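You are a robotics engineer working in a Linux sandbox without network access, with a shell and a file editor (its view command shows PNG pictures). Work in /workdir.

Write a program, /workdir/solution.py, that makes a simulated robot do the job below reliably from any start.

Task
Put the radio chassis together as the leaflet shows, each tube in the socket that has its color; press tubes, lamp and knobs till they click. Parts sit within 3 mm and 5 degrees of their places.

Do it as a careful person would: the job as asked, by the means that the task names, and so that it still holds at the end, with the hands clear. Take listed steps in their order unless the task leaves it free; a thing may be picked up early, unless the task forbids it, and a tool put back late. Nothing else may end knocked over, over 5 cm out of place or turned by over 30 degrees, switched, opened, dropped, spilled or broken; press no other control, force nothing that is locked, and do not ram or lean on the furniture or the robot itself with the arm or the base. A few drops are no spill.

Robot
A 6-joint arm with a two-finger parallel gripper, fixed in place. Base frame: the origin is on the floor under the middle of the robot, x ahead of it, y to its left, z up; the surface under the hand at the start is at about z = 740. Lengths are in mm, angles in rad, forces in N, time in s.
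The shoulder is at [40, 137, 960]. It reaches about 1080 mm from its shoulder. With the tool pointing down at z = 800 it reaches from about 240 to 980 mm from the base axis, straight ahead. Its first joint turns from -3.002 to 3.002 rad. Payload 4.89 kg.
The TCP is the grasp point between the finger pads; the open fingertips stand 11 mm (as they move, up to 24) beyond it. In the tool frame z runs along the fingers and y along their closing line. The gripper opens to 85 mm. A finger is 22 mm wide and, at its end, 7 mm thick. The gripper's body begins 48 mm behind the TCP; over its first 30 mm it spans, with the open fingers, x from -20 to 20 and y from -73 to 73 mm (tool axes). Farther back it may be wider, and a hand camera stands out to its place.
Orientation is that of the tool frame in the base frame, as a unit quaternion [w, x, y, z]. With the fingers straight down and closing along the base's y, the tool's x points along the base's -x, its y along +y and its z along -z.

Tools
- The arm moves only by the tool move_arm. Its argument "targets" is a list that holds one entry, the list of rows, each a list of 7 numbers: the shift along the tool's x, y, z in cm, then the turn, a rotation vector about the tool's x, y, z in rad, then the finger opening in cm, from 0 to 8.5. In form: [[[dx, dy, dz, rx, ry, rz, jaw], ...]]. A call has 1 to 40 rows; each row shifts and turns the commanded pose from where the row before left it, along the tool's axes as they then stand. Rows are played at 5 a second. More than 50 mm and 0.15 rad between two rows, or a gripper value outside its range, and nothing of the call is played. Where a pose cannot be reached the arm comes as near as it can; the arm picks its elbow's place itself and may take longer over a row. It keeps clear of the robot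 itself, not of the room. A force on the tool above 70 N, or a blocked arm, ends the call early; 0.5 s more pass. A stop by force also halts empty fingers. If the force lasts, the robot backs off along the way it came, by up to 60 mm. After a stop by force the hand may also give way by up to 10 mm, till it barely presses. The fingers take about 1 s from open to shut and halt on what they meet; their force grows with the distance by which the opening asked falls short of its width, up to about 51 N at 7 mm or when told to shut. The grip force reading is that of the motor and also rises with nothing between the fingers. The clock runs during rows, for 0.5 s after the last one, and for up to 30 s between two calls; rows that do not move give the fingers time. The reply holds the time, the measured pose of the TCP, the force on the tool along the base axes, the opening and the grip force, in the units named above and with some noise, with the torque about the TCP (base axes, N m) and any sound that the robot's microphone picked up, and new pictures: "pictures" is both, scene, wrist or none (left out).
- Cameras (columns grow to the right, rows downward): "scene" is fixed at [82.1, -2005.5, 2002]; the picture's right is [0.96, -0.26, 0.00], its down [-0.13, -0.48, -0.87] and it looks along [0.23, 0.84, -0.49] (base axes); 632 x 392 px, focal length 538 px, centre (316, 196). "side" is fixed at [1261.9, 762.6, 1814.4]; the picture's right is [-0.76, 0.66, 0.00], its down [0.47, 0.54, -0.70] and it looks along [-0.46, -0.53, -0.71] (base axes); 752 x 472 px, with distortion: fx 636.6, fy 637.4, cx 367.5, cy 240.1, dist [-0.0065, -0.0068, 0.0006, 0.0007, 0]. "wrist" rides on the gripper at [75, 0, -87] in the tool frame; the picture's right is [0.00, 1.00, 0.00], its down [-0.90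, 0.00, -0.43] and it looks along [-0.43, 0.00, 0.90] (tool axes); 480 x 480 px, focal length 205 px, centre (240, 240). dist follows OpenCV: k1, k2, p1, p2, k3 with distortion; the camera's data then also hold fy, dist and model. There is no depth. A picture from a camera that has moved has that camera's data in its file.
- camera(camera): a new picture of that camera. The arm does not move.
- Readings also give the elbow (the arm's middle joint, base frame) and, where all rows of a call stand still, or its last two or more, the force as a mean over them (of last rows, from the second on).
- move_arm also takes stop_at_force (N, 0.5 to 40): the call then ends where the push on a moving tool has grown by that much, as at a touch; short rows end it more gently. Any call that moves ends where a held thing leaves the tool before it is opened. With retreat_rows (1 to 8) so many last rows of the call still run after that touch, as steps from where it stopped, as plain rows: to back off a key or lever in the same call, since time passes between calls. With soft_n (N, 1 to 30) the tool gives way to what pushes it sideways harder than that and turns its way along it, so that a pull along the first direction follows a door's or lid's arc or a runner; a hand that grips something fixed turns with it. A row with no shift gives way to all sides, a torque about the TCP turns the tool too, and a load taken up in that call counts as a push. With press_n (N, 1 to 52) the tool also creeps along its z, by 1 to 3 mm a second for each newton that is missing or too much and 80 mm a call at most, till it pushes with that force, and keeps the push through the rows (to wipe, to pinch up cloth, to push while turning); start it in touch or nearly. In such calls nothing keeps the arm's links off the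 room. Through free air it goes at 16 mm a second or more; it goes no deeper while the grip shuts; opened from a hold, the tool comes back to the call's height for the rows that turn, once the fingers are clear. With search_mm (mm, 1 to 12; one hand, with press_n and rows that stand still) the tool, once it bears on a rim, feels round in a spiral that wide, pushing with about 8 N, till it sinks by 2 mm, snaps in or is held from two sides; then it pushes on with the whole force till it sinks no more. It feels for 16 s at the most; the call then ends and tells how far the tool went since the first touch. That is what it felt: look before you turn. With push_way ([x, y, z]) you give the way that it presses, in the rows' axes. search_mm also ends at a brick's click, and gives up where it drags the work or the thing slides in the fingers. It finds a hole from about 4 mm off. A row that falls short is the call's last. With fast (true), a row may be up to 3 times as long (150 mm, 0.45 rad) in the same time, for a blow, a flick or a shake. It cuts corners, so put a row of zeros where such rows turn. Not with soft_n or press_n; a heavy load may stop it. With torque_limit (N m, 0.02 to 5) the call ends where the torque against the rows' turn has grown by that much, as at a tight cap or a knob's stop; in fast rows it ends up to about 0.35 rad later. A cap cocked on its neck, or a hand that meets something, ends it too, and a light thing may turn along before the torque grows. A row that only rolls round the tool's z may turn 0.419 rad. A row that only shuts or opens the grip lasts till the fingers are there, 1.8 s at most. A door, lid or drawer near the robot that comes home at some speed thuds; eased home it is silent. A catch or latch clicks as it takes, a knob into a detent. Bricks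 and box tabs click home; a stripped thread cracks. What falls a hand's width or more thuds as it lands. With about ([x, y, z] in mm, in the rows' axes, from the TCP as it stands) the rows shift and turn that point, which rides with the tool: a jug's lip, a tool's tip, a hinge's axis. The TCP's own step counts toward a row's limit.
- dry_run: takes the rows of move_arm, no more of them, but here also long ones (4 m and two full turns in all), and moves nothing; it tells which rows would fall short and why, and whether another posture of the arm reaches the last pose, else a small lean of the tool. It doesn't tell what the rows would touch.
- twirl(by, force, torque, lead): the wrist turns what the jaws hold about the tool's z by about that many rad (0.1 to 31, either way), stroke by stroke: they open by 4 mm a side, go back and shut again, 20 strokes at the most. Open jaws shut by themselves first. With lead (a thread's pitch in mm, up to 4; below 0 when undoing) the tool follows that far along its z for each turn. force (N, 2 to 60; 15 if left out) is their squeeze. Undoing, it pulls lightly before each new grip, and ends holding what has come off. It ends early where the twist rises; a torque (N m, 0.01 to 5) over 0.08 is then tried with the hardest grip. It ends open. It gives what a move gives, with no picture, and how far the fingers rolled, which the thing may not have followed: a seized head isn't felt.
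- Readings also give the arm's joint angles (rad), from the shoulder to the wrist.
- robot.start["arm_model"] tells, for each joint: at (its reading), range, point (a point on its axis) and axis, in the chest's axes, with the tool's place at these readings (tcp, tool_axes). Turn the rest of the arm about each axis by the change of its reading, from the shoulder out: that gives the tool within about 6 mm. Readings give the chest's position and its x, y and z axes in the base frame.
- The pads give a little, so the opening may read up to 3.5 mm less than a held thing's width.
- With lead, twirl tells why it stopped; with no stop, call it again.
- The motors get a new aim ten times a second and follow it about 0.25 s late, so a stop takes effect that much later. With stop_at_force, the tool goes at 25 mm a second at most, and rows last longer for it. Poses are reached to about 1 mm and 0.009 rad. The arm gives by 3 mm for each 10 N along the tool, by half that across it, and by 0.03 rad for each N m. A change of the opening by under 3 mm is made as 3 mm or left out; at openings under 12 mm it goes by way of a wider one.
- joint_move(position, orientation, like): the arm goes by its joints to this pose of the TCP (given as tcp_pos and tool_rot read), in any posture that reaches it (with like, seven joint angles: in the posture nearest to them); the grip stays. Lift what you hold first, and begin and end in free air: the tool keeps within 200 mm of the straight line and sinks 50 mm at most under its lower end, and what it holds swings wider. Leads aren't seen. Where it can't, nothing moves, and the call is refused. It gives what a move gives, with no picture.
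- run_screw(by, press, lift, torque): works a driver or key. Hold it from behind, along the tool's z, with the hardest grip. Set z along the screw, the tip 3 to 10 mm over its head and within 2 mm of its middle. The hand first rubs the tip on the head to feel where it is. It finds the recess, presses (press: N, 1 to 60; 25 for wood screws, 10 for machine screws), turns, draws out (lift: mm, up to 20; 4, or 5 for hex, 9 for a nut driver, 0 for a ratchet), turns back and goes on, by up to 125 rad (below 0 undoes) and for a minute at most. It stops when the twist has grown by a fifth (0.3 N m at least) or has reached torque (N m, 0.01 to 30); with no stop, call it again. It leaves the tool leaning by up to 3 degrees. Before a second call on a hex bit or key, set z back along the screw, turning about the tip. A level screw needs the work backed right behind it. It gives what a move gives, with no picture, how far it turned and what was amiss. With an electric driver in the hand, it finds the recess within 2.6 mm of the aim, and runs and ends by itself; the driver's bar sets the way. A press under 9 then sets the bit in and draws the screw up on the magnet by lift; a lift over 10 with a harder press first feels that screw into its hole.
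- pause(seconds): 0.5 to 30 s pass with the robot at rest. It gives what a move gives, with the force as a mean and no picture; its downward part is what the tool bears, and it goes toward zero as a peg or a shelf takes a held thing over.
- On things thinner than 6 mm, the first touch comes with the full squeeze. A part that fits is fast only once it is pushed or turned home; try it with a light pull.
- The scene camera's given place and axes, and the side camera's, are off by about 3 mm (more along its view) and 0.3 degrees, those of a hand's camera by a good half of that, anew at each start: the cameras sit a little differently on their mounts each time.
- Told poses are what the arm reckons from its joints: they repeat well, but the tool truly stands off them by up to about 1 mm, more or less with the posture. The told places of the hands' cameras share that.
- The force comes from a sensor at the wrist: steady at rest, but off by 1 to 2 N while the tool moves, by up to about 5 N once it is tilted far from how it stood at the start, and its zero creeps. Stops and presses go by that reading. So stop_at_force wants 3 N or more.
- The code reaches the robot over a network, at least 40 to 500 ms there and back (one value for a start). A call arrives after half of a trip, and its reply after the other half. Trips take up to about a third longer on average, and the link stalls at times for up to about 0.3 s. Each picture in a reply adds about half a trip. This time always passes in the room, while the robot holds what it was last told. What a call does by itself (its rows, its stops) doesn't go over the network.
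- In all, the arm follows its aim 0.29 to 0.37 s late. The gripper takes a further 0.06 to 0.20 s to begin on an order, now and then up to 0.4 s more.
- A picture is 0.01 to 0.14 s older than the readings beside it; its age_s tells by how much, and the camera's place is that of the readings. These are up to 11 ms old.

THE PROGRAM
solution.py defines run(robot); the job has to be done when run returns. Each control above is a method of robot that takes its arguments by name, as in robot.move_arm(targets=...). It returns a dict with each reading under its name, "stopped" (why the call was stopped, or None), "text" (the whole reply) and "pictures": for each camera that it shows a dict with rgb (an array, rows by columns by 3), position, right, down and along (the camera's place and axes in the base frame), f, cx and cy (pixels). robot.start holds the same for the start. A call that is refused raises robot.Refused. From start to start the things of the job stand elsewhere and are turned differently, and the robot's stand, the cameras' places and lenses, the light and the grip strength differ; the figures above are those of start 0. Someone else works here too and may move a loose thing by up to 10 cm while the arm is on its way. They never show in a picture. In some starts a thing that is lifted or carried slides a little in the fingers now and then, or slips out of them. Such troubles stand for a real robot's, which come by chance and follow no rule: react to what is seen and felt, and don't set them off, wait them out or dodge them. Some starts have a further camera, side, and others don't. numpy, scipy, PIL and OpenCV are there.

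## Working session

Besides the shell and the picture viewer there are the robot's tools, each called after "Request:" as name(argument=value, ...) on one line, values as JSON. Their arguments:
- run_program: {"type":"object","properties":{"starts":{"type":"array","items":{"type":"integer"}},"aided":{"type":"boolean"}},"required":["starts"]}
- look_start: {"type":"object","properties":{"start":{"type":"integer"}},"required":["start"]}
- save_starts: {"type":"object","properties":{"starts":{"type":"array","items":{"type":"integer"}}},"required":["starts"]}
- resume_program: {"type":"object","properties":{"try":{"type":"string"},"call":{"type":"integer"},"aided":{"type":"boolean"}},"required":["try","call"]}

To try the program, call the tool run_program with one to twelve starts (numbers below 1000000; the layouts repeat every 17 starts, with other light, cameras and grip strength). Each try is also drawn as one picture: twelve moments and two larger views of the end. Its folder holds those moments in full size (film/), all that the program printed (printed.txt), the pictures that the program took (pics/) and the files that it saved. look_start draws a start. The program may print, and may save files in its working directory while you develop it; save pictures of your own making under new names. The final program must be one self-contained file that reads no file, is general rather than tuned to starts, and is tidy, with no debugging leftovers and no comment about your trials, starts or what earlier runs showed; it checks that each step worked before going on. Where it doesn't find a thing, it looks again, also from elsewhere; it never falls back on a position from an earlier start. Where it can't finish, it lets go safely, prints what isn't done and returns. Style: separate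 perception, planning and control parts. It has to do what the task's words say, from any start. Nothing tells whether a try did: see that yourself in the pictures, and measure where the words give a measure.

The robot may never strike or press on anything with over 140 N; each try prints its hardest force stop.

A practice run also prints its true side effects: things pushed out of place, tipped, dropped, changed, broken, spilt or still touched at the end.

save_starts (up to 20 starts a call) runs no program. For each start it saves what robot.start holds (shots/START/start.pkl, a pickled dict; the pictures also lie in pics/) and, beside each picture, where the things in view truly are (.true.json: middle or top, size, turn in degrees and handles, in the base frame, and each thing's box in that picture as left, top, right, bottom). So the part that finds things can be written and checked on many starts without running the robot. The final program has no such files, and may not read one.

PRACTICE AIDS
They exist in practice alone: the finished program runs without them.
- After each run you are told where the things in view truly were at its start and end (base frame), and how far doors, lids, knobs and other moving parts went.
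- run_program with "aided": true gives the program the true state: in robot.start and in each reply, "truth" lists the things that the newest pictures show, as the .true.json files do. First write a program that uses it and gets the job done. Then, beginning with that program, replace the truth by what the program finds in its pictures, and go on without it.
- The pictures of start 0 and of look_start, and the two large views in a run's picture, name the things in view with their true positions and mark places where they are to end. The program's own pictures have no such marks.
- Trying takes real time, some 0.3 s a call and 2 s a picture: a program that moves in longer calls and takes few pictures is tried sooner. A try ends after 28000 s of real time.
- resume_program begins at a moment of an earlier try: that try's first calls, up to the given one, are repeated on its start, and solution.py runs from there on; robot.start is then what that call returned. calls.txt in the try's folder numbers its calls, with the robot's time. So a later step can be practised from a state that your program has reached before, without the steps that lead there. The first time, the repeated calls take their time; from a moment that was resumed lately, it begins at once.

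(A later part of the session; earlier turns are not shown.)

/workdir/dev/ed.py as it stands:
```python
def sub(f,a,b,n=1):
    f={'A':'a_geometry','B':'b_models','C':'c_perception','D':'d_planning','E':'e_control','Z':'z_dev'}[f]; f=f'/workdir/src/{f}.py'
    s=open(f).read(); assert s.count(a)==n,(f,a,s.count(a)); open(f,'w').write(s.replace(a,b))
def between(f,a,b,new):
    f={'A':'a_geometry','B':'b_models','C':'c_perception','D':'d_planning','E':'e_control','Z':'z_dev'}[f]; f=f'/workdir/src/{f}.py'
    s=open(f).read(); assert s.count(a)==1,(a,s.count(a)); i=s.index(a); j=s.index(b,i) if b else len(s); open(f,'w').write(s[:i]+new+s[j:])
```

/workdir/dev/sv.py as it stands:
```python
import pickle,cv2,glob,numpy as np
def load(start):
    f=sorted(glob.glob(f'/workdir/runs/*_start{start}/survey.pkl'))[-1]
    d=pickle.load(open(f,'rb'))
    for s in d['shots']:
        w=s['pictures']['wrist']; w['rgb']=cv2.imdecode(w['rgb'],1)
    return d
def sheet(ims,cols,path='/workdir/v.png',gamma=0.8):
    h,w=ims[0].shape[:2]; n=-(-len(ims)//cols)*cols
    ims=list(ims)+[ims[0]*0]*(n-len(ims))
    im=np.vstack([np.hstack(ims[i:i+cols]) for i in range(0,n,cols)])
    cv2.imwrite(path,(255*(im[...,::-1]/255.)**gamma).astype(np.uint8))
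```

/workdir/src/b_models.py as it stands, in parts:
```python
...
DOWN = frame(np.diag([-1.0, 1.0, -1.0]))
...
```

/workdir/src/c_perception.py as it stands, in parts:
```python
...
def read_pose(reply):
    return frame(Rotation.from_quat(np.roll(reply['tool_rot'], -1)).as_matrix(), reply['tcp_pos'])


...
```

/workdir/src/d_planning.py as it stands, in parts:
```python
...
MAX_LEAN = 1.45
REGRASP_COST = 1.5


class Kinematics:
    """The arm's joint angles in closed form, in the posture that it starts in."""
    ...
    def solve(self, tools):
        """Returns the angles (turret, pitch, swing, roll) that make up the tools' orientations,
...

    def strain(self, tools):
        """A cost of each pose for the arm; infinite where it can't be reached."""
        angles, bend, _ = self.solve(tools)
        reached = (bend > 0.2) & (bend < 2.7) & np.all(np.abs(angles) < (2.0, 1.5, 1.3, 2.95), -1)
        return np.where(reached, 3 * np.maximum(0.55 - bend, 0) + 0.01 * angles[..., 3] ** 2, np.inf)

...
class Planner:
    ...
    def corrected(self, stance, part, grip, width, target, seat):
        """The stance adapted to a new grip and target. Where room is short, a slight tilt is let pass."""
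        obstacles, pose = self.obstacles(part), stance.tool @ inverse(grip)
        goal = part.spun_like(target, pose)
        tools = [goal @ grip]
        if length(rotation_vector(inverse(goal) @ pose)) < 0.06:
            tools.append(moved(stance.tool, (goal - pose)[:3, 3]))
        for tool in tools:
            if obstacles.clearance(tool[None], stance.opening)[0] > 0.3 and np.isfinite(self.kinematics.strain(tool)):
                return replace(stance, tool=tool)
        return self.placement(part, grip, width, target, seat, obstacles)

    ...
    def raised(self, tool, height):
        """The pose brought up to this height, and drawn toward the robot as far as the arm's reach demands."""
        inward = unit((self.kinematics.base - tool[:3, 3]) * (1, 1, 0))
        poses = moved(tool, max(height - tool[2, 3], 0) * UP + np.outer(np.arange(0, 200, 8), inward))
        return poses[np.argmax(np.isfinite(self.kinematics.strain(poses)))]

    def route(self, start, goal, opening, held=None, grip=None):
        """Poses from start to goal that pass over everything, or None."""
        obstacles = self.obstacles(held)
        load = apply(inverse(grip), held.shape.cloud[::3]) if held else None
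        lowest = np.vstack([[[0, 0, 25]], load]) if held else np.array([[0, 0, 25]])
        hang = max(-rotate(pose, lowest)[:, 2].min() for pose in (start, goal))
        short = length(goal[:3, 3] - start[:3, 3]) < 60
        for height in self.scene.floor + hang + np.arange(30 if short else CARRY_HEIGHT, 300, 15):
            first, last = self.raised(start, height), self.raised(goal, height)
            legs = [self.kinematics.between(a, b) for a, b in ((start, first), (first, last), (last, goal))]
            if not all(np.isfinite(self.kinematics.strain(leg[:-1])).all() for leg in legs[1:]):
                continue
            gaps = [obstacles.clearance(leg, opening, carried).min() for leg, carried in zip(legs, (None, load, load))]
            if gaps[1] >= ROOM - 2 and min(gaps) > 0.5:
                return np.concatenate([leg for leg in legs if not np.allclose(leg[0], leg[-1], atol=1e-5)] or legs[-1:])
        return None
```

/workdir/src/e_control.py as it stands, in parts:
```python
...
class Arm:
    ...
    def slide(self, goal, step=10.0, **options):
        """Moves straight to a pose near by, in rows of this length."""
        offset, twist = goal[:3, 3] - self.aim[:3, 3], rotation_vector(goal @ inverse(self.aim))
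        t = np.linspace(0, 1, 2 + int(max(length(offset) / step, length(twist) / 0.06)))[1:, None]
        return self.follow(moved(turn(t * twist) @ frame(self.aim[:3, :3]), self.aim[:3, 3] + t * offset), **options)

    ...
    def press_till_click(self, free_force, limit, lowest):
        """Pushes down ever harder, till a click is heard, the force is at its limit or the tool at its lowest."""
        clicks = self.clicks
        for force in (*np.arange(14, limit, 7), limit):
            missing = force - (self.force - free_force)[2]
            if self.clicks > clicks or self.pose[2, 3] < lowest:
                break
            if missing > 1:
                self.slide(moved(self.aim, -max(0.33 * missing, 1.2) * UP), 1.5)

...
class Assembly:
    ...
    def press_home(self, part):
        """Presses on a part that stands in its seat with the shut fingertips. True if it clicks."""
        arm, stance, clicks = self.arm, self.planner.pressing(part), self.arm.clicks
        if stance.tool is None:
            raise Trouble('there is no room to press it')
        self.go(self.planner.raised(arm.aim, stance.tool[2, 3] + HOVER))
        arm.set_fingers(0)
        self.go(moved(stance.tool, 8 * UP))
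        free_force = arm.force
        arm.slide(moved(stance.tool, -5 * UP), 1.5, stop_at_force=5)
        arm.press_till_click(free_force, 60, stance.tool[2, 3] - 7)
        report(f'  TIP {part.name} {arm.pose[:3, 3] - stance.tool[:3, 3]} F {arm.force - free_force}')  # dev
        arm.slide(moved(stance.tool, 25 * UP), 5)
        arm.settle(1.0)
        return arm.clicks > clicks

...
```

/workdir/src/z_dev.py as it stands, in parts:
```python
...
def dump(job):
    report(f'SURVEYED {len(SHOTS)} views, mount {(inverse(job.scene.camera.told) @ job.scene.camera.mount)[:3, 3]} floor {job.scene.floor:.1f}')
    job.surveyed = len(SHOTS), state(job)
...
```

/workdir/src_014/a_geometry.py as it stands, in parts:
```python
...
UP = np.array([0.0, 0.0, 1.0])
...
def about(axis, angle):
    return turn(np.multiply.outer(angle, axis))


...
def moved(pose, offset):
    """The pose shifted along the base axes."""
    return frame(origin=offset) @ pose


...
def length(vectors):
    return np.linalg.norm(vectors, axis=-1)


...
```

View /workdir/v.png

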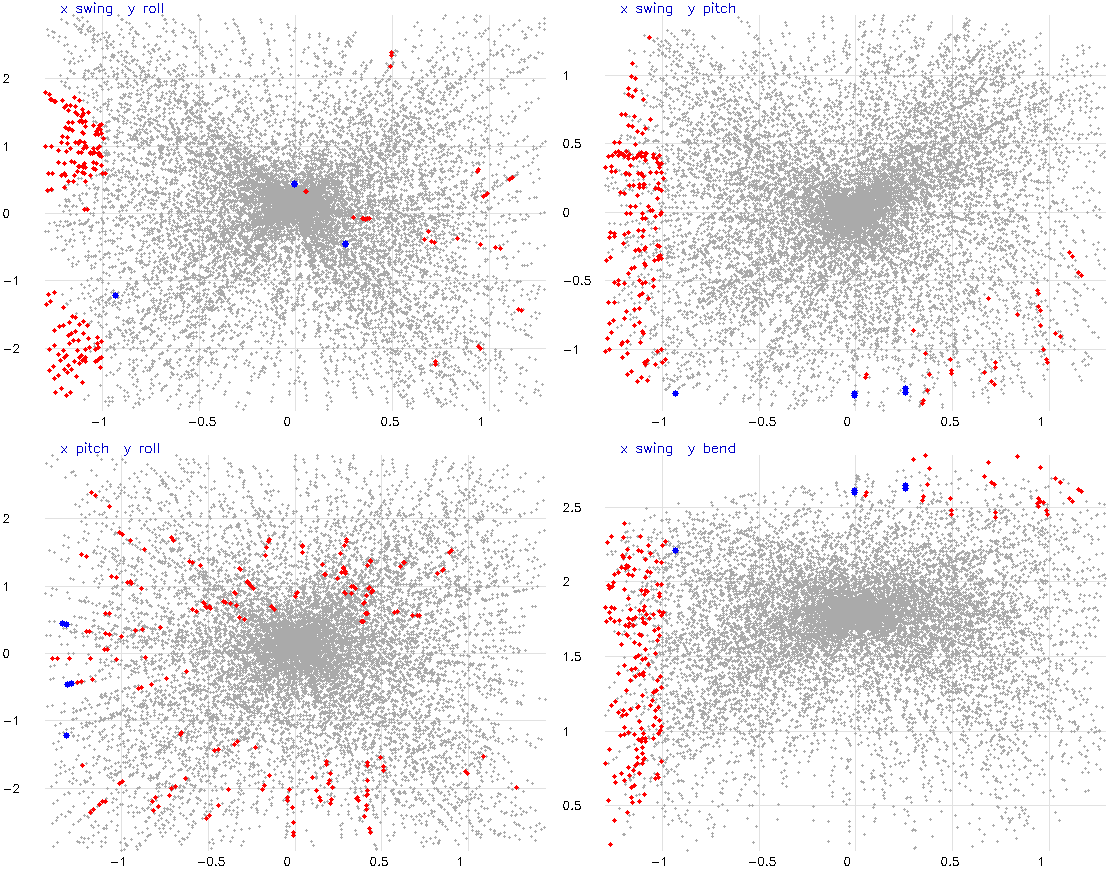

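```bash
cd /workdir/dev && cat > t48.py <<'E'
from lib import *
import re
rows,st=pickle.load(open('/workdir/runs/016_start0/dry.pkl','rb')); print(np.array(st['arm_model']['range']))
out=[]
for d in sorted(glob.glob('/workdir/runs/01[345]_*')):
    D=pickle.load(open(d+'/views.pkl','rb')); K=Kinematics(D['start'])
    err={int(m[1]):float(m[2]) for l in open(d+'/log.txt') if (m:=re.match(r'\s+#(\d+) .*? r(\d\.\d+) ',l))}
    for r in D['shots']:
        a,b,_=K.solve(read_pose(r)); out.append([*a,b,err.get(r['call'],0),*r['joint angles']])
    del D
out=np.array(out); pickle.dump(out,open('dev_err.pkl','wb'))
big=out[out[:,5]>0.015]; print(len(out)); print(big[:,:6])
print('swing<-.75'); print(out[out[:,2]<-.75][:,:6])
print('max bend',np.sort(out[:,4])[-10:]); print('q5',np.sort(out[:,10])[[0,1,2,-3,-2,-1]]); print((out[:,10]-(out[:,7]+out[:,9]-out[:,1]))[:5], (out[:,10]-(out[:,7]+out[:,9]+out[:,1]))[:5])
print(np.abs(out[:,10]-(out[:,7]+out[:,9]-out[:,1])).max())
E
python t48.py
```

```text
[[-2.97  2.97]
 [-1.66  1.95]
 [ 0.    0.  ]
 [ 0.03  2.86]
 [-1.15  4.76]
 [-2.97  2.97]
 [-3.05  3.05]]
2913
[[-0.67  0.3   1.09  1.21  0.83  0.02]
 [-0.48 -0.49  0.36 -0.59  1.28  0.02]
 [-0.17 -0.23 -0.99 -1.88  2.    0.06]]
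swing<-.75
[[-0.24 -0.34 -0.96 -1.98  1.94  0.  ]
 [ 0.65 -0.09 -1.06 -1.37  0.5   0.01]
 [ 0.24 -0.3  -1.02 -1.91  0.99  0.01]
 [ 0.29 -0.37 -1.05 -1.98  1.09  0.01]
 [ 0.72 -0.57 -0.92 -2.25  2.18  0.  ]
 [ 0.15  0.46 -1.28 -1.09  1.26  0.01]
 [ 0.21  0.64 -1.25 -0.9   1.15  0.  ]
 [ 0.05  0.22 -1.03 -1.31  0.97  0.  ]
 [ 0.11  0.36 -1.05 -1.16  0.85  0.  ]
 [ 0.03  0.01 -1.03 -1.5   1.95  0.01]
 [-0.24 -0.34 -0.97 -1.98  1.94  0.  ]
 [ 0.23  0.66 -0.96 -0.81  1.47  0.01]
 [-0.15 -0.16 -0.78  1.34  2.04  0.01]
 [-0.17 -0.23 -0.99 -1.88  2.    0.06]
 [ 0.05 -0.01 -0.78  1.64  1.68  0.  ]
 [-0.09 -0.09 -0.78 -1.69  0.91  0.  ]
 [ 0.05  0.06 -0.78 -1.48  0.79  0.01]
 [ 0.07  0.1  -0.87 -1.45  0.76  0.01]
 [ 0.69  0.25 -0.94 -1.26  1.14  0.  ]
 [ 0.12  0.18 -1.03 -1.36  1.62  0.01]
 [ 0.12 -0.2  -0.77 -1.85  1.04  0.01]
 [ 0.14 -0.2  -0.83 -1.85  1.04  0.01]
 [ 0.17 -0.16 -0.79 -1.79  1.05  0.  ]
 [-0.05 -0.19 -1.03 -1.79  1.3   0.01]
 [ 0.   -0.1  -1.05 -1.68  1.29  0.  ]
 [ 0.12  0.2  -1.01 -1.33  1.77  0.01]
 [ 0.1   0.21 -0.99 -1.33  1.75  0.01]
 [ 0.05  0.17 -1.04 -1.37  1.    0.  ]
 [ 0.09  0.27 -1.03 -1.26  0.92  0.  ]
 [ 0.12 -0.44 -0.98 -2.09  1.59  0.01]
 [ 0.18 -0.36 -1.02 -1.99  1.61  0.01]
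 [-0.04 -0.11 -1.01 -1.7   2.01  0.  ]
 [-0.04 -0.08 -0.99 -1.66  1.99  0.01]]
max bend [2.36 2.36 2.38 2.39 2.4  2.4  2.4  2.43 2.53 2.56]
q5 [0.96 0.98 1.   4.02 4.13 4.26]
[ 0.  0. -0.  0. -0.] [ 0.    0.   -0.01  0.01 -0.01]
0.005505952659266011
```

```bash
cd /workdir/dev && cat > t49.py <<'E'
from lib import *
rows,st=pickle.load(open('/workdir/runs/016_start0/dry.pkl','rb')); K=Kinematics(st)
good,bad,jt=pickle.load(open('dry_sets.pkl','rb'))
def rad(R):
    T=moved(about(Z,R[:,0])@about(Y,R[:,1])@about(X,R[:,2])@DOWN@about(Z,R[:,3]),R[:,5:8]); c=T[:,:3,3]-K.hand*T[:,:3,2]-K.base
    return np.c_[length(c[:,:2]),c[:,2],R[:,4],R[:,1]]
b=bad[bad[:,2]>-.95]; print(rad(b)); print(rad(jt)); print(np.sort(bad[bad[:,2]<-.9][:,2])[-8:])
g=rad(good); print([(t,(g[:,2]>t).sum()) for t in (2.3,2.4,2.5)])
E=pickle.load(open('dev_err.pkl','rb')); print(E[E[:,4]>2.3][:,:6])
E
python t49.py; grep -n "view 43[0-6]" -A6 ../runs/015_start324/log.txt | cut -c1-330 | head -60
```

```text
[[230.15  -8.16   2.71  -1.17]
 [224.02 -32.73   2.67  -1.23]
 [222.17 -41.03   2.65  -1.26]
 [259.   -32.17   2.6   -1.19]
 [259.22 -40.14   2.58  -1.21]
 [259.43  74.65   2.8   -0.63]
 [228.9    5.62   2.84  -0.74]
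 [211.09 -48.98   2.77  -0.83]
 [202.59 -83.43   2.7   -0.89]
 [200.18 -95.13   2.67  -0.91]
 [278.94 -44.65   2.56  -1.07]
 [283.24 -75.97   2.48  -1.15]
 [285.22 -86.73   2.45  -1.18]
 [295.1  -81.68   2.62  -0.44]
 [294.27 -90.83   2.6   -0.46]
 [317.7  -44.01   2.56  -0.69]
 [318.68 -53.67   2.54  -0.71]
 [305.02 -26.75   2.53  -1.  ]
 [311.43 -46.07   2.47  -1.07]
 [313.86 -52.54   2.45  -1.1 ]
 [333.19 -65.27   2.52  -0.57]
 [334.73 -72.92   2.5   -0.59]
 [339.94 -66.72   2.56  -0.29]
 [341.02 -75.21   2.54  -0.32]
 [322.52 -25.66   2.47  -1.09]
 [327.07 -36.91   2.43  -1.13]
 [232.14 124.37   2.82  -0.86]
 [218.51  64.5    2.85  -1.03]
 [218.13  10.83   2.76  -1.18]
 [224.76 -31.22   2.65  -1.3 ]
 [231.88 -57.85   2.58  -1.37]
 [234.81 -66.95   2.55  -1.4 ]]
[[ 329.85 -147.04    2.21   -1.32]
 [ 244.95   -0.35    2.65   -1.29]
 [ 245.65   -9.5     2.63   -1.31]
 [ 250.55   -9.18    2.61   -1.32]
 [ 250.54  -16.38    2.6    -1.34]]
[-1.01 -1.01 -1.   -1.   -1.   -1.   -1.   -0.98]
[(2.3, np.int64(764)), (2.4, np.int64(419)), (2.5, np.int64(191))]
[[ 0.07 -0.2  -0.01  0.06  2.4   0.  ]
 [-0.41 -0.71  0.29 -0.32  2.43  0.01]
 [ 0.07 -0.2  -0.02  0.07  2.4   0.  ]
 [-0.8  -0.68  0.48 -0.53  2.56  0.  ]
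 [-1.08  0.06  1.04  1.49  2.35  0.01]
 [-0.69 -0.49  1.06  2.41  2.4   0.01]
 [-1.05  0.01  0.99  1.56  2.34  0.  ]
 [-1.1   0.07  0.99  1.49  2.3   0.  ]
 [-0.38 -0.07  0.14 -1.09  2.34  0.01]
 [-0.23 -0.14 -0.07  0.44  2.34  0.  ]
 [-0.3  -0.04  0.01  1.24  2.33  0.  ]
 [-0.57 -0.65  0.45 -0.52  2.39  0.01]
 [-0.39 -1.05  0.11 -0.06  2.35  0.  ]
 [-0.38 -0.97  0.1  -0.07  2.35  0.  ]
 [-0.24 -0.75 -0.18  0.19  2.36  0.  ]
 [-1.05  0.04  1.05  1.53  2.36  0.  ]
 [-1.07  0.02  1.05  1.54  2.38  0.  ]
 [-0.46 -1.    0.48 -0.29  2.3   0.  ]
 [-0.79 -0.39  0.93  2.04  2.53  0.01]
 [-0.69 -0.41  0.35 -0.67  2.36  0.  ]]
1631:    view 430
1632-    #756 t3307 [ 613.3 -209.7  883. ] e[-0.2 -0.4  0.6] r0.003 F[ 0.09 -0.85 -0.06] w85.1 g0.1 pictures 
1633:    view 431
1634-  track speaker True 0.63 n493 foot [-0.4 -0.   0.4] deg [ 0.1 -0.2  0.1]
1635-  watch 
1636-PLAN speaker [ 616.5 -217.   758.2] tilt 127.5 az -87 yaw 92.8 lean 23>61 stage cost 6.5 open 85 w 82
1637-    #757 t3310 [ 613.3 -209.7  883. ] e[-0.1 -0.2  0.3] r0.002 F[ 0.12 -0.88 -0.07] w85.1 g0.0  
1638-    #758 t3315 [ 616.9 -238.3  875.4] e[-1.3 15.5 72.2] r0.954 F[ 0.7 -0.9  0.3] w85.1 g0.0 pictures 
1639-    #759 t3321 [ 618.9 -254.1  802.5] e[ 0.7 -0.3 -0.7] r0.004 F[ 0.42 -1.14  0.84] w85.1 g0.1 pictures 
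1640:    view 432
1641-  watch 
1642-  track speaker True 0.65 n712 foot [0.1 0.1 0.1] deg [-0.  -0.1 -0. ]
1643-    #760 t3326 [ 618.5 -237.   761.2] e[ 0.8 -0.4 -0.6] r0.003 F[ 0.76 -1.59  1.13] w85.1 g0.0 stop_at_force 
1644-    #761 t3328 [ 618.4 -237.1  761.5] e[ 0.7 -0.5 -0.3] r0.003 F[ 0.67 -1.68  1.83] w82.1 g47.4  
1645-    #762 t3330 [ 618.  -236.9  795.7] e[ 0.3 -0.3 -1.1] r0.004 F[ 0.8 -0.7 -1.1] w82.1 g47.1  
1646-    #763 t3336 [ 612.9 -195.4  889.9] e[  3.9 -32.   91. ] r0.660 F[-0.4 -1.3 -0.2] w82.1 g46.9 pictures 
--
1648:    view 433
1649-  held speaker 0.65 n85 foot [-0.3 -0.   0.1] deg [-0.   0.2  0. ]
1650-    #765 t3348 [ 607.4 -163.2  785.4] e[-1.6  1.   8. ] r0.039 F[-1.26 -0.22  0.56] w82.1 g48.0 stop_at_force 
1651-  DOWN [-1.58  1.02 -0.03]
1652-    #766 t3350 [ 607.4 -163.2  785.4] e[-1.6  1.   8. ] r0.039 F[-1.27 -0.2   1.3 ] w85.1 g0.0  
1653-    #767 t3351 [ 607.8 -148.5  793.8] e[ -1.2 -23.6  -5.6] r0.039 F[-1.3 -0.7  0.6] w85.1 g0.1 pictures out of reach, approached as far as the arm can: row 3 (row 3: the arm would meet the robot's body; short by 6.0 mm and 0.0 rad)
1654-    #768 t3352 [ 607.8 -148.5  793.7] e[ -1.2  12.5 -73.3] r1.610 F[-1.4 -0.7  0.7] w85.1 g0.0 pictures out of reach, approached as far as the arm can: row 1 (row 1: the arm would meet the robot's body; short by 11.0 mm and 0.0 rad)
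```

```bash
cd /workdir && cp -r src src_015 && cd dev && python - <<'E'
from ed import *
between('D','    def strain(self, tools):','    def between(','''    def reaches(self, tools, slack=0.0):
        """Which poses the joints reach with the hand clear of the forearm and of the robot's body."""
        angles, bend, _ = self.solve(tools)
        folding = bend + 0.5 * np.maximum(-0.6 - angles[..., 1], 0)
        return ((bend > 0.2 - slack) & (folding < 2.38 + slack)
                & np.all((angles > LOWEST_ANGLES - slack) & (angles < HIGHEST_ANGLES + slack), -1))

    def strain(self, tools):
        """A cost of each pose for the arm; infinite where it can't be reached."""
        angles, bend, _ = self.solve(tools)
        return np.where(self.reaches(tools), 3 * np.maximum(0.55 - bend, 0) + 0.01 * angles[..., 3] ** 2, np.inf)

''')
sub('D','REGRASP_COST = 1.5\n','REGRASP_COST = 1.5\nLOWEST_ANGLES, HIGHEST_ANGLES = np.array([-2.0, -1.5, -0.91, -2.95]), np.array([2.0, 1.5, 1.3, 2.95])\nSLACK = 0.05\n')
sub('D','np.isfinite(self.kinematics.strain(tool)):','self.kinematics.reaches(tool, SLACK / 2):')
sub('D','return poses[np.argmax(np.isfinite(self.kinematics.strain(poses)))]','return poses[np.argmax(self.kinematics.reaches(poses, SLACK / 2))]')
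sub('D','if not all(np.isfinite(self.kinematics.strain(leg[:-1])).all() for leg in legs[1:]):','if not all(self.kinematics.reaches(leg[:-1], SLACK).all() for leg in legs[1:]):')
sub('E','''            if missing > 1:
                self.slide(moved(self.aim, -max(0.33 * missing, 1.2) * UP), 1.5)''','''            if missing > 1 and not self.slide(moved(self.aim, -max(0.33 * missing, 1.2) * UP), 1.5):
                break''')
sub('E','arm.press_till_click(free_force, 60,','arm.press_till_click(free_force, 52,')
E
grep -n "PLAN lamp" -A70 ../runs/015_start333/log.txt | grep -v "watch\|chassis" | cut -c1-220 | tail -70; cat t46.py; cat held.py mk_held.py t31.py
```

```text
1303-    #620 t2593 [662.8 -72.5 814.6] e[-0.1 -0.3  0.2] r0.010 F[-1.56  0.75 -0.71] w16.0 g0.0 pictures 
1304-    #621 t2596 [643.4 -58.1 873.2] e[ 0.5 -0.5 -0.4] r0.007 F[-0.58  1.09  0.46] w16.0 g0.0 pictures 
1305-    view 346
1306-    #622 t2602 [642.9 -72.6 873.3] e[ 1.1  0.3 -0.3] r0.008 F[-1.35  1.04  0.19] w16.0 g0.1 pictures 
1307-    view 347
1308-  track lamp True 0.63 n116 foot [-1.6  0.9  3. ] deg [0.5 0.8 1.1]
1310:PLAN lamp [649.7 -65.3 747.6] tilt 89.1 az 151 yaw 174.4 lean 44>45 seat cost 3.6 open 30 w 14
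1311-    #623 t2608 [642.9 -72.6 873.3] e[ 0.6  0.1 -0.1] r0.004 F[-1.25  1.14  0.24] w30.0 g0.0  
1312-    #624 t2616 [609.  -42.9 801.7] e[ 0.  -0.1  0. ] r0.003 F[-0.71  1.91  1.15] w29.6 g0.0 pictures 
1313-    view 348
1315-  track lamp True 0.59 n170 foot [-0.2  0.1  0.3] deg [-0.4 -0.7 -0.1]
1316-    #625 t2621 [636.3 -58.2 769.9] e[ 0.3 -0.6  0.7] r0.007 F[-1.39  2.22  1.28] w29.6 g0.0 stop_at_force 
1317-    #626 t2622 [636.3 -58.2 770. ] e[ 0.3 -0.6  0.8] r0.007 F[-1.49  2.25  1.29] w13.6 g46.1  
1318-    #627 t2624 [636.4 -58.6 804.4] e[ 0.4 -1.   0.2] r0.007 F[-0.7  2.7  1. ] w13.6 g46.4  
1319-    #628 t2628 [651.5 -62.1 876. ] e[ 0.3 -0.6 -0. ] r0.006 F[-1.1  1.6  1.2] w13.6 g46.1  
1320-    #629 t2635 [745.5 -86.  832.4] e[ 0.  -0.5 -0.1] r0.006 F[-1.4  2.1  0.1] w22.4 g0.0  
1322-    #630 t2639 [745.4 -86.1 911.5] e[-0.1 -0.1  0.2] r0.008 F[-1.11  2.01 -0.25] w0.0 g34.8  
1323-    #631 t2641 [745.4 -86.1 911.5] e[-0.1 -0.1  0.2] r0.008 F[-1.1   1.99 -0.23] w0.0 g34.1  
1324-TROUBLE lamp: practice drop
1325-    #632 t2642 [745.4 -86.1 911.5] e[-0.1 -0.1  0.2] r0.008 F[-1.09  1.98 -0.27] w0.0 g34.5 stop_at_force 
1326-    #633 t2645 [745.4 -86.1 911.4] e[-0.1 -0.1  0.1] r0.008 F[-1.1   1.98 -0.25] w85.2 g0.0  
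1327-    #634 t2651 [769.1 -81.1 908.9] e[-0.3 -0.1  0.9] r0.010 F[-0.94  0.05  0.23] w85.2 g0.0 pictures 
1328-    view 349
1329-    #635 t2656 [756.8 -55.  904.5] e[ 0.6 -0.6  0. ] r0.007 F[-1.44  0.82  1.02] w85.2 g0.0 pictures 
1330-    view 350
1331-    #636 t2661 [764.2 -83.4 907.8] e[-0.   0.4 -0.2] r0.004 F[-1.35  0.91 -0.15] w85.2 g0.0 pictures 
1332-    view 351
1333-    #637 t2666 [ 751.3 -110.2  904.2] e[ 0.8 -0.2 -0.3] r0.003 F[-0.63  1.03 -0.47] w85.2 g0.1 pictures 
1334-    view 352
1335-    #638 t2670 [769.1 -86.1 908.4] e[-0.4  0.2  0.4] r0.005 F[-1.62  0.    0.66] w85.2 g0.2 pictures 
1336-    view 353
1338-  found lamp 0.80 [766.7 -82.6 796.8] tilt 2.2 az -66 yaw 0.0
1339-  track lamp True 0.59 n252 foot [ 0.3 -0.7  0.1] deg [-2.  -0.9  0. ]
1340-    #639 t2678 [766.4 -83.8 903.2] e[ 0.2 -0.  -0.3] r0.003 F[-0.69  0.27  0.12] w85.2 g0.1 pictures 
1341-    view 354
1342-    #640 t2684 [765.6 -82.3 903.2] e[-0.1  0.2 -0.3] r0.006 F[-0.29  0.66  0.71] w85.2 g0.0 pictures 
1343-    view 355
1344-  track lamp True 0.62 n105 foot [-0.3 -0.4  0.2] deg [-0. -0.  0.]
1346-  SEATED lamp foot [-0.5 -0.   0. ] deg [ 0.  0. -0.]
1347-    #641 t2686 [765.6 -82.4 903.2] e[-0.1 -0.  -0.2] r0.003 F[-0.28  0.63  0.71] w85.2 g0.2  
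1348-    #642 t2689 [765.6 -82.3 903.2] e[-0.   0.1 -0.1] r0.001 F[-0.26  0.64  0.7 ] w0.0 g37.3  
1349-    #643 t2693 [766.6 -82.9 844.3] e[-0.3  0.3  0.2] r0.005 F[-1.7   0.81  0.3 ] w0.0 g36.4  
1350-    #644 t2695 [767.  -82.9 835.6] e[0.1 0.3 4.5] r0.005 F[-1.1  1.5  1.7] w0.0 g36.4 stop_at_force stopped in row 9: the force on the tool changed by as much as was asked; the commanded pose now lies on the row's l
1351-    #645 t2697 [767.4 -83.  835.5] e[ 0.4 -0.1  4.1] r0.002 F[-2.1   1.53  8.86] w0.0 g36.0  
1352-    #646 t2699 [767.6 -83.1 835.2] e[ 0.6 -0.2  7.9] r0.006 F[-1.81  1.5  16.52] w0.0 g36.2  
1353-    #647 t2700 [768.8 -83.5 834.7] e[ 1.8 -0.6 11.3] r0.010 F[-0.4   0.96 23.25] w0.0 g36.0  
1354-    #648 t2702 [769.7 -84.  834.8] e[ 2.7 -1.1 15.3] r0.011 F[-1.5  0.7  2.2] w0.0 g36.2  stops so far: 1, the hardest at 70 N stopped in row 3: the force on the tool passed its limit at 70 N (the readings are from 
1355-    #649 t2705 [770.8 -83.9 834.3] e[ 1.1  0.1 12.7] r0.008 F[-4.48  1.66 28.51] w0.0 g35.8  stops so far: 1, the hardest at 70 N
1356-    #650 t2707 [771.3 -83.9 834.2] e[ 1.6  0.1 19.5] r0.008 F[-9.22  2.9  42.47] w0.0 g35.6  stops so far: 1, the hardest at 70 N
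1357-    #651 t2709 [771.3 -83.8 834.2] e[ 1.6  0.2 24.1] r0.008 F[-11.31   3.6   50.95] w0.0 g35.6  stops so far: 1, the hardest at 70 N
1358-    #652 t2710 [771.3 -83.8 834.2] e[ 1.6  0.2 27.1] r0.010 F[-13.04   3.97  57.06] w0.0 g35.5  stops so far: 1, the hardest at 70 N
1359-  TIP lamp [ 4.39 -0.62 -1.92] F [-11.34   3.16  56.76]
1360-    #653 t2714 [767.2 -82.7 859.8] e[ 0.3  0.5 -1.3] r0.004 F[-1.03  0.38  0.24] w0.0 g36.9  stops so far: 1, the hardest at 70 N
1361-TROUBLE lamp: it does not click
1362-    #654 t2717 [767.2 -82.8 911.3] e[ 0.  -0.1  0. ] r0.000 F[-1.47  0.29  0.15] w0.0 g36.9 stop_at_force stops so far: 1, the hardest at 70 N
1363-    #655 t2722 [ 719.7 -300.1  895.1] e[-1.  -0.6  0.2] r0.008 F[-0.9   0.68 -0.18] w0.0 g36.8 pictures stops so far: 1, the hardest at 70 N
1364-    view 356
1365-    #656 t2728 [ 720.3 -298.5  895.1] e[-0.4 -0.4  0.2] r0.003 F[-1.3   0.71  1.12] w0.0 g36.8 pictures stops so far: 1, the hardest at 70 N
1366-    view 357
1367-  track speaker True 0.65 n444 foot [-0.  -0.2 -0.2] deg [ 0.2  0.1 -0.1]
1369-PLAN speaker [ 721.6 -299.1  788. ] tilt 1.5 az -7 yaw 1.0 lean 2>0 seat cost 0.1 open 21 w 5
1370-    #657 t2730 [ 720.3 -298.5  895.1] e[-0.2 -0.2  0.1] r0.002 F[-1.26  0.64  1.1 ] w20.8 g0.0  stops so far: 1, the hardest at 70 N
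1371-    #658 t2738 [ 712.1 -299.8  885.6] e[ 0.7 -0.1 -0.7] r0.003 F[-1.12  0.81  0.86] w20.8 g0.0 pictures stops so far: 1, the hardest at 70 N
1372-    view 358
1374-  track speaker True 0.66 n539 foot [ 0.  -0.2 -0.4] deg [-0.3  0.3 -0.1]
1375-    #659 t2743 [ 710.6 -299.3  840.9] e[-0.  -0.1 -0.1] r0.007 F[-0.53 -0.06  0.98] w20.8 g0.0 stop_at_force stops so far: 1, the hardest at 70 N
1376-    #660 t2745 [ 710.5 -299.3  841. ] e[-0.1 -0.1  0. ] r0.005 F[-0.94 -0.19  1.27] w4.8 g43.4  stops so far: 1, the hardest at 70 N
1377-    #661 t2747 [ 710.2 -300.   875.3] e[-0.4 -0.8 -0.7] r0.005 F[-2.1  0.5 -0.7] w4.8 g43.5  stops so far: 1, the hardest at 70 N
1378-    #662 t2749 [ 711.9 -277.8  940.8] e[-1.  -0.3 -0.5] r0.003 F[-1.5 -0.1  0.7] w12.8 g0.0  stops so far: 1, the hardest at 70 N
1380-    #663 t2750 [ 711.9 -277.8  940.9] e[0.  0.  0.1] r0.000 F[-1.35 -0.07  0.95] w0.0 g37.0  stops so far: 1, the hardest at 70 N
from rv import *
ims=[]
for name,k in (('015_start329',65),('015_start324',313)):
    r=Run(name); v=r.view(k)
    for j in (0,1):
        sc=r.at(k+j); P=v.tool@inverse(r.grip); u=v.project(apply(P,r.held.shape.middle)).astype(int)
        ims.append(overlay(v,[(r.held.shape,P)],4,(u[0]-50,u[1]-60,u[0]+50,u[1]+60)))
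cv2.imwrite('/workdir/v.png',np.hstack(ims)[...,::-1])
"""data set of in-hand views"""
from rv import *
import re
def cases(prefixes=('011','012','013')):
    for d in sorted(sum([glob.glob(f'/workdir/runs/{p}_*/views.pkl') for p in prefixes],[])):
        name=d.split('/')[-2]; R=Run(name); L=open(R.dir+'/log.txt').read().split('\n'); first=True
        for i,l in enumerate(L):
            if l.startswith('PLAN'): first=True
            if l.startswith('  held'):
                k=int(next(x for x in L[i::-1] if x.startswith('    view')).split()[-1]); nxt=next((x.strip() for x in L[i+1:] if re.match(r'\s*(held|TOUCH|DOWN|TROUBLE)',x)),'')
                yield R,name,k,first,l.strip(),nxt
                first=False
if __name__=='__main__':
    n=0
    for R,name,k,first,l,nxt in cases():
        v=[float(x) for x in re.findall(r'-?\d+\.\d*',l)]; n+=1
        if max(map(abs,v[1:4]))>1.5 or max(map(abs,v[4:]))>1.5: print(name[:3],name[9:],k,'F' if first else ' ',re.sub(r'\s+',' ',l[5:]),'|',re.sub(r'\s+',' ',nxt) if not nxt.startswith('held') else '')
    print(n)
from held import *
out=[]
for R,name,k,first,l,nxt in cases():
    sc=R.at(k); sh=R.d['shots'][k]
    out.append(dict(name=name,k=k,first=first,log=l,nxt=nxt,shot=sh,start=R.start,light=(R.sc.camera.table_colour,R.sc.camera.likeness)))
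pickle.dump(out,open('held.pkl','wb'))
"""in-hand estimator test: unperturbed and perturbed priors"""
from hv import *
REAL={('213',52),('205',52),('102',74),('102',112),('207',90),('212',126),('213',33),('209',56),('205',38),('205',93),('213',97),('209',97),('102',89),('102',139)}
CASES=[c for c in D if c['first'] and (c['name'][9:],c['k']) not in REAL and 'old' not in c]
def err(p,v,a,b):
    A,B=v.tool@inverse(a),v.tool@inverse(b); B=p.spun_like(B,A); d=B[:3,3]-A[:3,3]
    low=apply(A,p.shape.cloud); low=p.shape.cloud[np.argmin(low[:,2]+0.01*length(low-low.mean(0)))]
    R=v.tool[:3,:3]; side=unit(np.cross(R[:,1],UP)); d=apply(B,low*(0,0,1))-apply(A,low*(0,0,1))
    return np.array([d@side,d[2],np.degrees(rotation_vector(B@inverse(A))@R[:,1])])
def test(names=None,n=3,verbose=False):
    rng=np.random.default_rng(1); res={}
    for c in CASES:
        nm=pname(c)
        if names and not any(a in nm for a in names): continue
        sc,p,g,v=case(c); key='tube' if 'tube' in nm else nm.split()[-1]
        for i in range(n+1):
            T=v.tool@inverse(g); s,a=(0,0) if i==0 else (rng.uniform(2.5,min(14,0.4*p.shape.radius+1)),rng.choice([0,0,1])*rng.normal(0,0.15))
            down=unit(-UP+rng.uniform(0,1)*(v.tool[:3,2]+UP))
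            prior=moved(turned(T,a*v.tool[:3,1],apply(v.tool,(0,0,10))),-s*down)
            sl=np.arctan2(-v.tool[2,0],-v.tool[2,2]); out=sc.track_held(p,inverse(prior)@v.tool,v,v.tool@about(Y,sl+np.sign(sl)*(np.pi/2-abs(sl))) if abs(sl)>0.4 else v.tool)
            e=err(p,v,g,out) if out is not None else np.full(3,99.)
            res.setdefault((key,i>0),[]).append(e)
            if verbose and (abs(e)>(1.8,2.5,3)).any(): print('   ',c['name'][9:],c['k'],nm,f'slide {s:.1f} rot {np.degrees(a):.0f}',e)
    for key in sorted({k for k,_ in res}):
        t=f'{key:10}'
        for moved_ in (False,True):
            E=np.array(res.get((key,moved_),np.zeros((0,3))))
            if len(E): bad=(abs(E)>(2.5,3,4)).any(1); t+=f' | n{len(E):3} bad {bad.sum():2} mean {E[~bad].mean(0)} sd {E[~bad].std(0)}'
        print(t)
if __name__=='__main__':
    t=time.time(); test(sys.argv[1].split(',') if len(sys.argv)>1 and sys.argv[1]!='all' else None,verbose=len(sys.argv)>2); print(time.time()-t)
```

```bash
cd /workdir/dev && python t46.py; cat hv.py; grep -n "view 6[3-9]$" -B3 -A8 ../runs/015_start329/log.txt | cut -c1-200 | head -70
```

```text
from lib import *
import lib,copy
lib.report=lambda t:None
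D=pickle.load(open('/workdir/dev/held.pkl','rb'))
SC=Scene(D[0]['start'])
def case(c):
    sc=SC; sc.camera=Camera(c['start']); sc.camera.table_colour,sc.camera.likeness=c['light']; st=c['shot']['state']
    sc.camera.mount=st['mount'].copy(); sc.floor=st['floor']
    for x,p in zip((sc.chassis,*sc.trays,*sc.parts),st['poses']): x.pose=p
    r=dict(c['shot']); w=dict(r['pictures']['wrist']); w['rgb']=cv2.imdecode(w['rgb'],1); r['pictures']={'wrist':w}
    v=View(r,sc.camera); return sc,sc.parts[st['held']],st['grip'],v
def pname(c): return SC.parts[c['shot']['state']['held']].name
def tile(c,grip=None,w=250,h=330,label=''):
    sc,p,g,v=case(c); g=g if grip is None else grip; T=v.tool@inverse(g); u=v.project(apply(T,p.shape.cloud)); m=(u.min(0)+u.max(0))/2; s=max((np.ptp(u,axis=0)+16)/(w,h)); a=(m-np.array([w,h])*s/2).astype(int); b=(m+np.array([w,h])*s/2).astype(int)
    im=cv2.resize(overlay(v,[(p.shape,T)],5,(*a,*b),gain=min(2.5,150/np.percentile(v.rgb,85))),(w,h),interpolation=cv2.INTER_AREA)
    cv2.putText(im,f"{c['name'][9:]}/{c['k']} {label}",(2,12),0,0.45,(255,255,0),1); return im
def show(ims,n=6):
    ims=ims+[0*ims[0]]*(-len(ims)%n); cv2.imwrite('/workdir/v.png',np.vstack([np.hstack(ims[i:i+n]) for i in range(0,len(ims),n)])[...,::-1])
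if __name__=='__main__':
    show([tile(c) for c in D if c['first'] and any(a in pname(c) for a in sys.argv[1].split(','))][:18])
265-  watch 
266-  dot votes []
267-    #107 t504 [709.6 -21.1 874.3] e[-0.3  0.5 -0. ] r0.002 F[-0.46  0.67  1.56] w34.7 g0.1 pictures 
268:    view 63
269-  dot votes [0.29]
270-PLAN coil can [709.8 -63.3 753.8] tilt 89.4 az 90 yaw 11.4 lean 44>45 seat cost 2.7 open 44 w 28
271-    #108 t506 [709.6 -21.2 874.3] e[-0.2  0.1 -0. ] r0.001 F[-0.45  0.68  1.54] w43.9 g0.0  
272-    #109 t510 [707.1  -4.7 800. ] e[-0.4 -0.2 -0.2] r0.003 F[-0.42  0.94  2.01] w43.5 g0.1 pictures 
273:    view 64
274-  watch 
275-  track coil can True 0.69 n278 foot [ 0.1  0.1 -0. ] deg [ 0.  -0.1  0.1]
276-    #110 t515 [709.1 -36.4 767.9] e[ 0.1 -0.5 -0.2] r0.003 F[-1.32  1.77  2.16] w43.5 g0.1 stop_at_force 
277-    #111 t517 [709.2 -36.3 768.1] e[ 0.2 -0.4 -0. ] r0.002 F[-1.35  1.79  2.61] w27.9 g42.2  
278-    #112 t519 [709.  -36.4 803.4] e[-0.  -0.5  0.3] r0.003 F[-0.7  0.6  1.1] w27.9 g42.2  
279-    #113 t524 [808.2 -75.5 903.2] e[-92.2  36.1  42.2] r1.519 F[-1.9  1.9  1.1] w27.9 g41.9 pictures 
280-    #114 t530 [ 899.8 -111.9  861. ] e[-0.6 -0.3  0. ] r0.004 F[-1.37  1.65  1.91] w27.9 g41.6 pictures 
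281:    view 65
282-  held coil can 0.95 n30 foot [-0.6  0.   8.4] deg [ 0.   4.6 -0. ]
283-  chassis 0.44 n422 foot [-0.1  0.3 -0. ] deg [ 0.  -0.  -0.1]
284-    #115 t533 [ 900.2 -111.6  868.3] e[ 0.  -0.3  0.2] r0.005 F[-0.69  1.21  1.21] w27.9 g42.2 pictures 
285:    view 66
286-  held coil can 0.96 n30 foot [-0.  0. -0.] deg [ 0. -0. -0.]
287-  chassis 0.41 n449 foot [-0.   0.2 -0. ] deg [ 0. -0. -0.]
288-    #116 t535 [ 900.2 -111.7  857. ] e[ 0.1 -0.5 -0.1] r0.004 F[-0.68  1.25  1.66] w27.9 g41.8  
289-    #117 t538 [ 900.3 -111.9  846.8] e[ 0.2 -0.7  5.7] r0.004 F[-0.4  1.4  2.9] w27.9 g42.0 stop_at_force stopped in row 11: the force on the tool changed by as much as was asked; the commanded po
290-  TOUCH coil can [ 0.2  -0.72  0.67]
291-  PRESSED coil can [ 0.2  -0.72  0.67] clicks 0 F [0.28 0.15 1.24]
292-    #118 t540 [ 900.3 -111.9  846.9] e[0.  0.  0.1] r0.000 F[-0.49  1.43  2.33] w34.7 g0.0  
293-    #119 t542 [899.7 -82.4 880.7] e[-1.   0.4 -0.4] r0.000 F[-0.85  1.06  1.25] w34.7 g0.0 pictures 
294:    view 67
295-  track coil can False 0.32 n47 foot [0.2 0.9 0.1] deg [ 2.6 -0.6  0. ]
296-    #120 t548 [ 901.1 -124.7  916.6] e[1.  0.2 0.6] r0.006 F[-0.65  0.71  0.63] w34.7 g0.1 pictures 
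297:    view 68
298-    #121 t553 [ 901.1 -124.3  917. ] e[0.9 1.  1. ] r0.008 F[-0.11  0.51  1.09] w34.7 g0.0 pictures 
299:    view 69
300-  track coil can False 0.24 n204 foot [ 0.8 -0.5 -0.2] deg [-1.  -3.6  1.6]
301-    #122 t558 [ 904.2 -121.4  914.5] e[ 0.3 -0.1 -0.1] r0.003 F[-0.45  0.89  0.04] w34.7 g0.1 pictures 
302-    view 70
303-    #123 t563 [888.9 -92.2 910.6] e[-0.1 -0.2  0.1] r0.003 F[-0.31  0.34  0.68] w34.7 g0.0 pictures 
304-    view 71
305-    #124 t568 [ 894.8 -123.7  914.6] e[0.3 0.5 0. ] r0.005 F[-0.48  0.64  0.62] w34.7 g0.3 pictures 
306-    view 72
307-    #125 t573 [ 879.6 -153.6  910.5] e[ 0. -0.  0.] r0.004 F[-0.01  0.07 -0.19] w34.7 g0.1 pictures 
```

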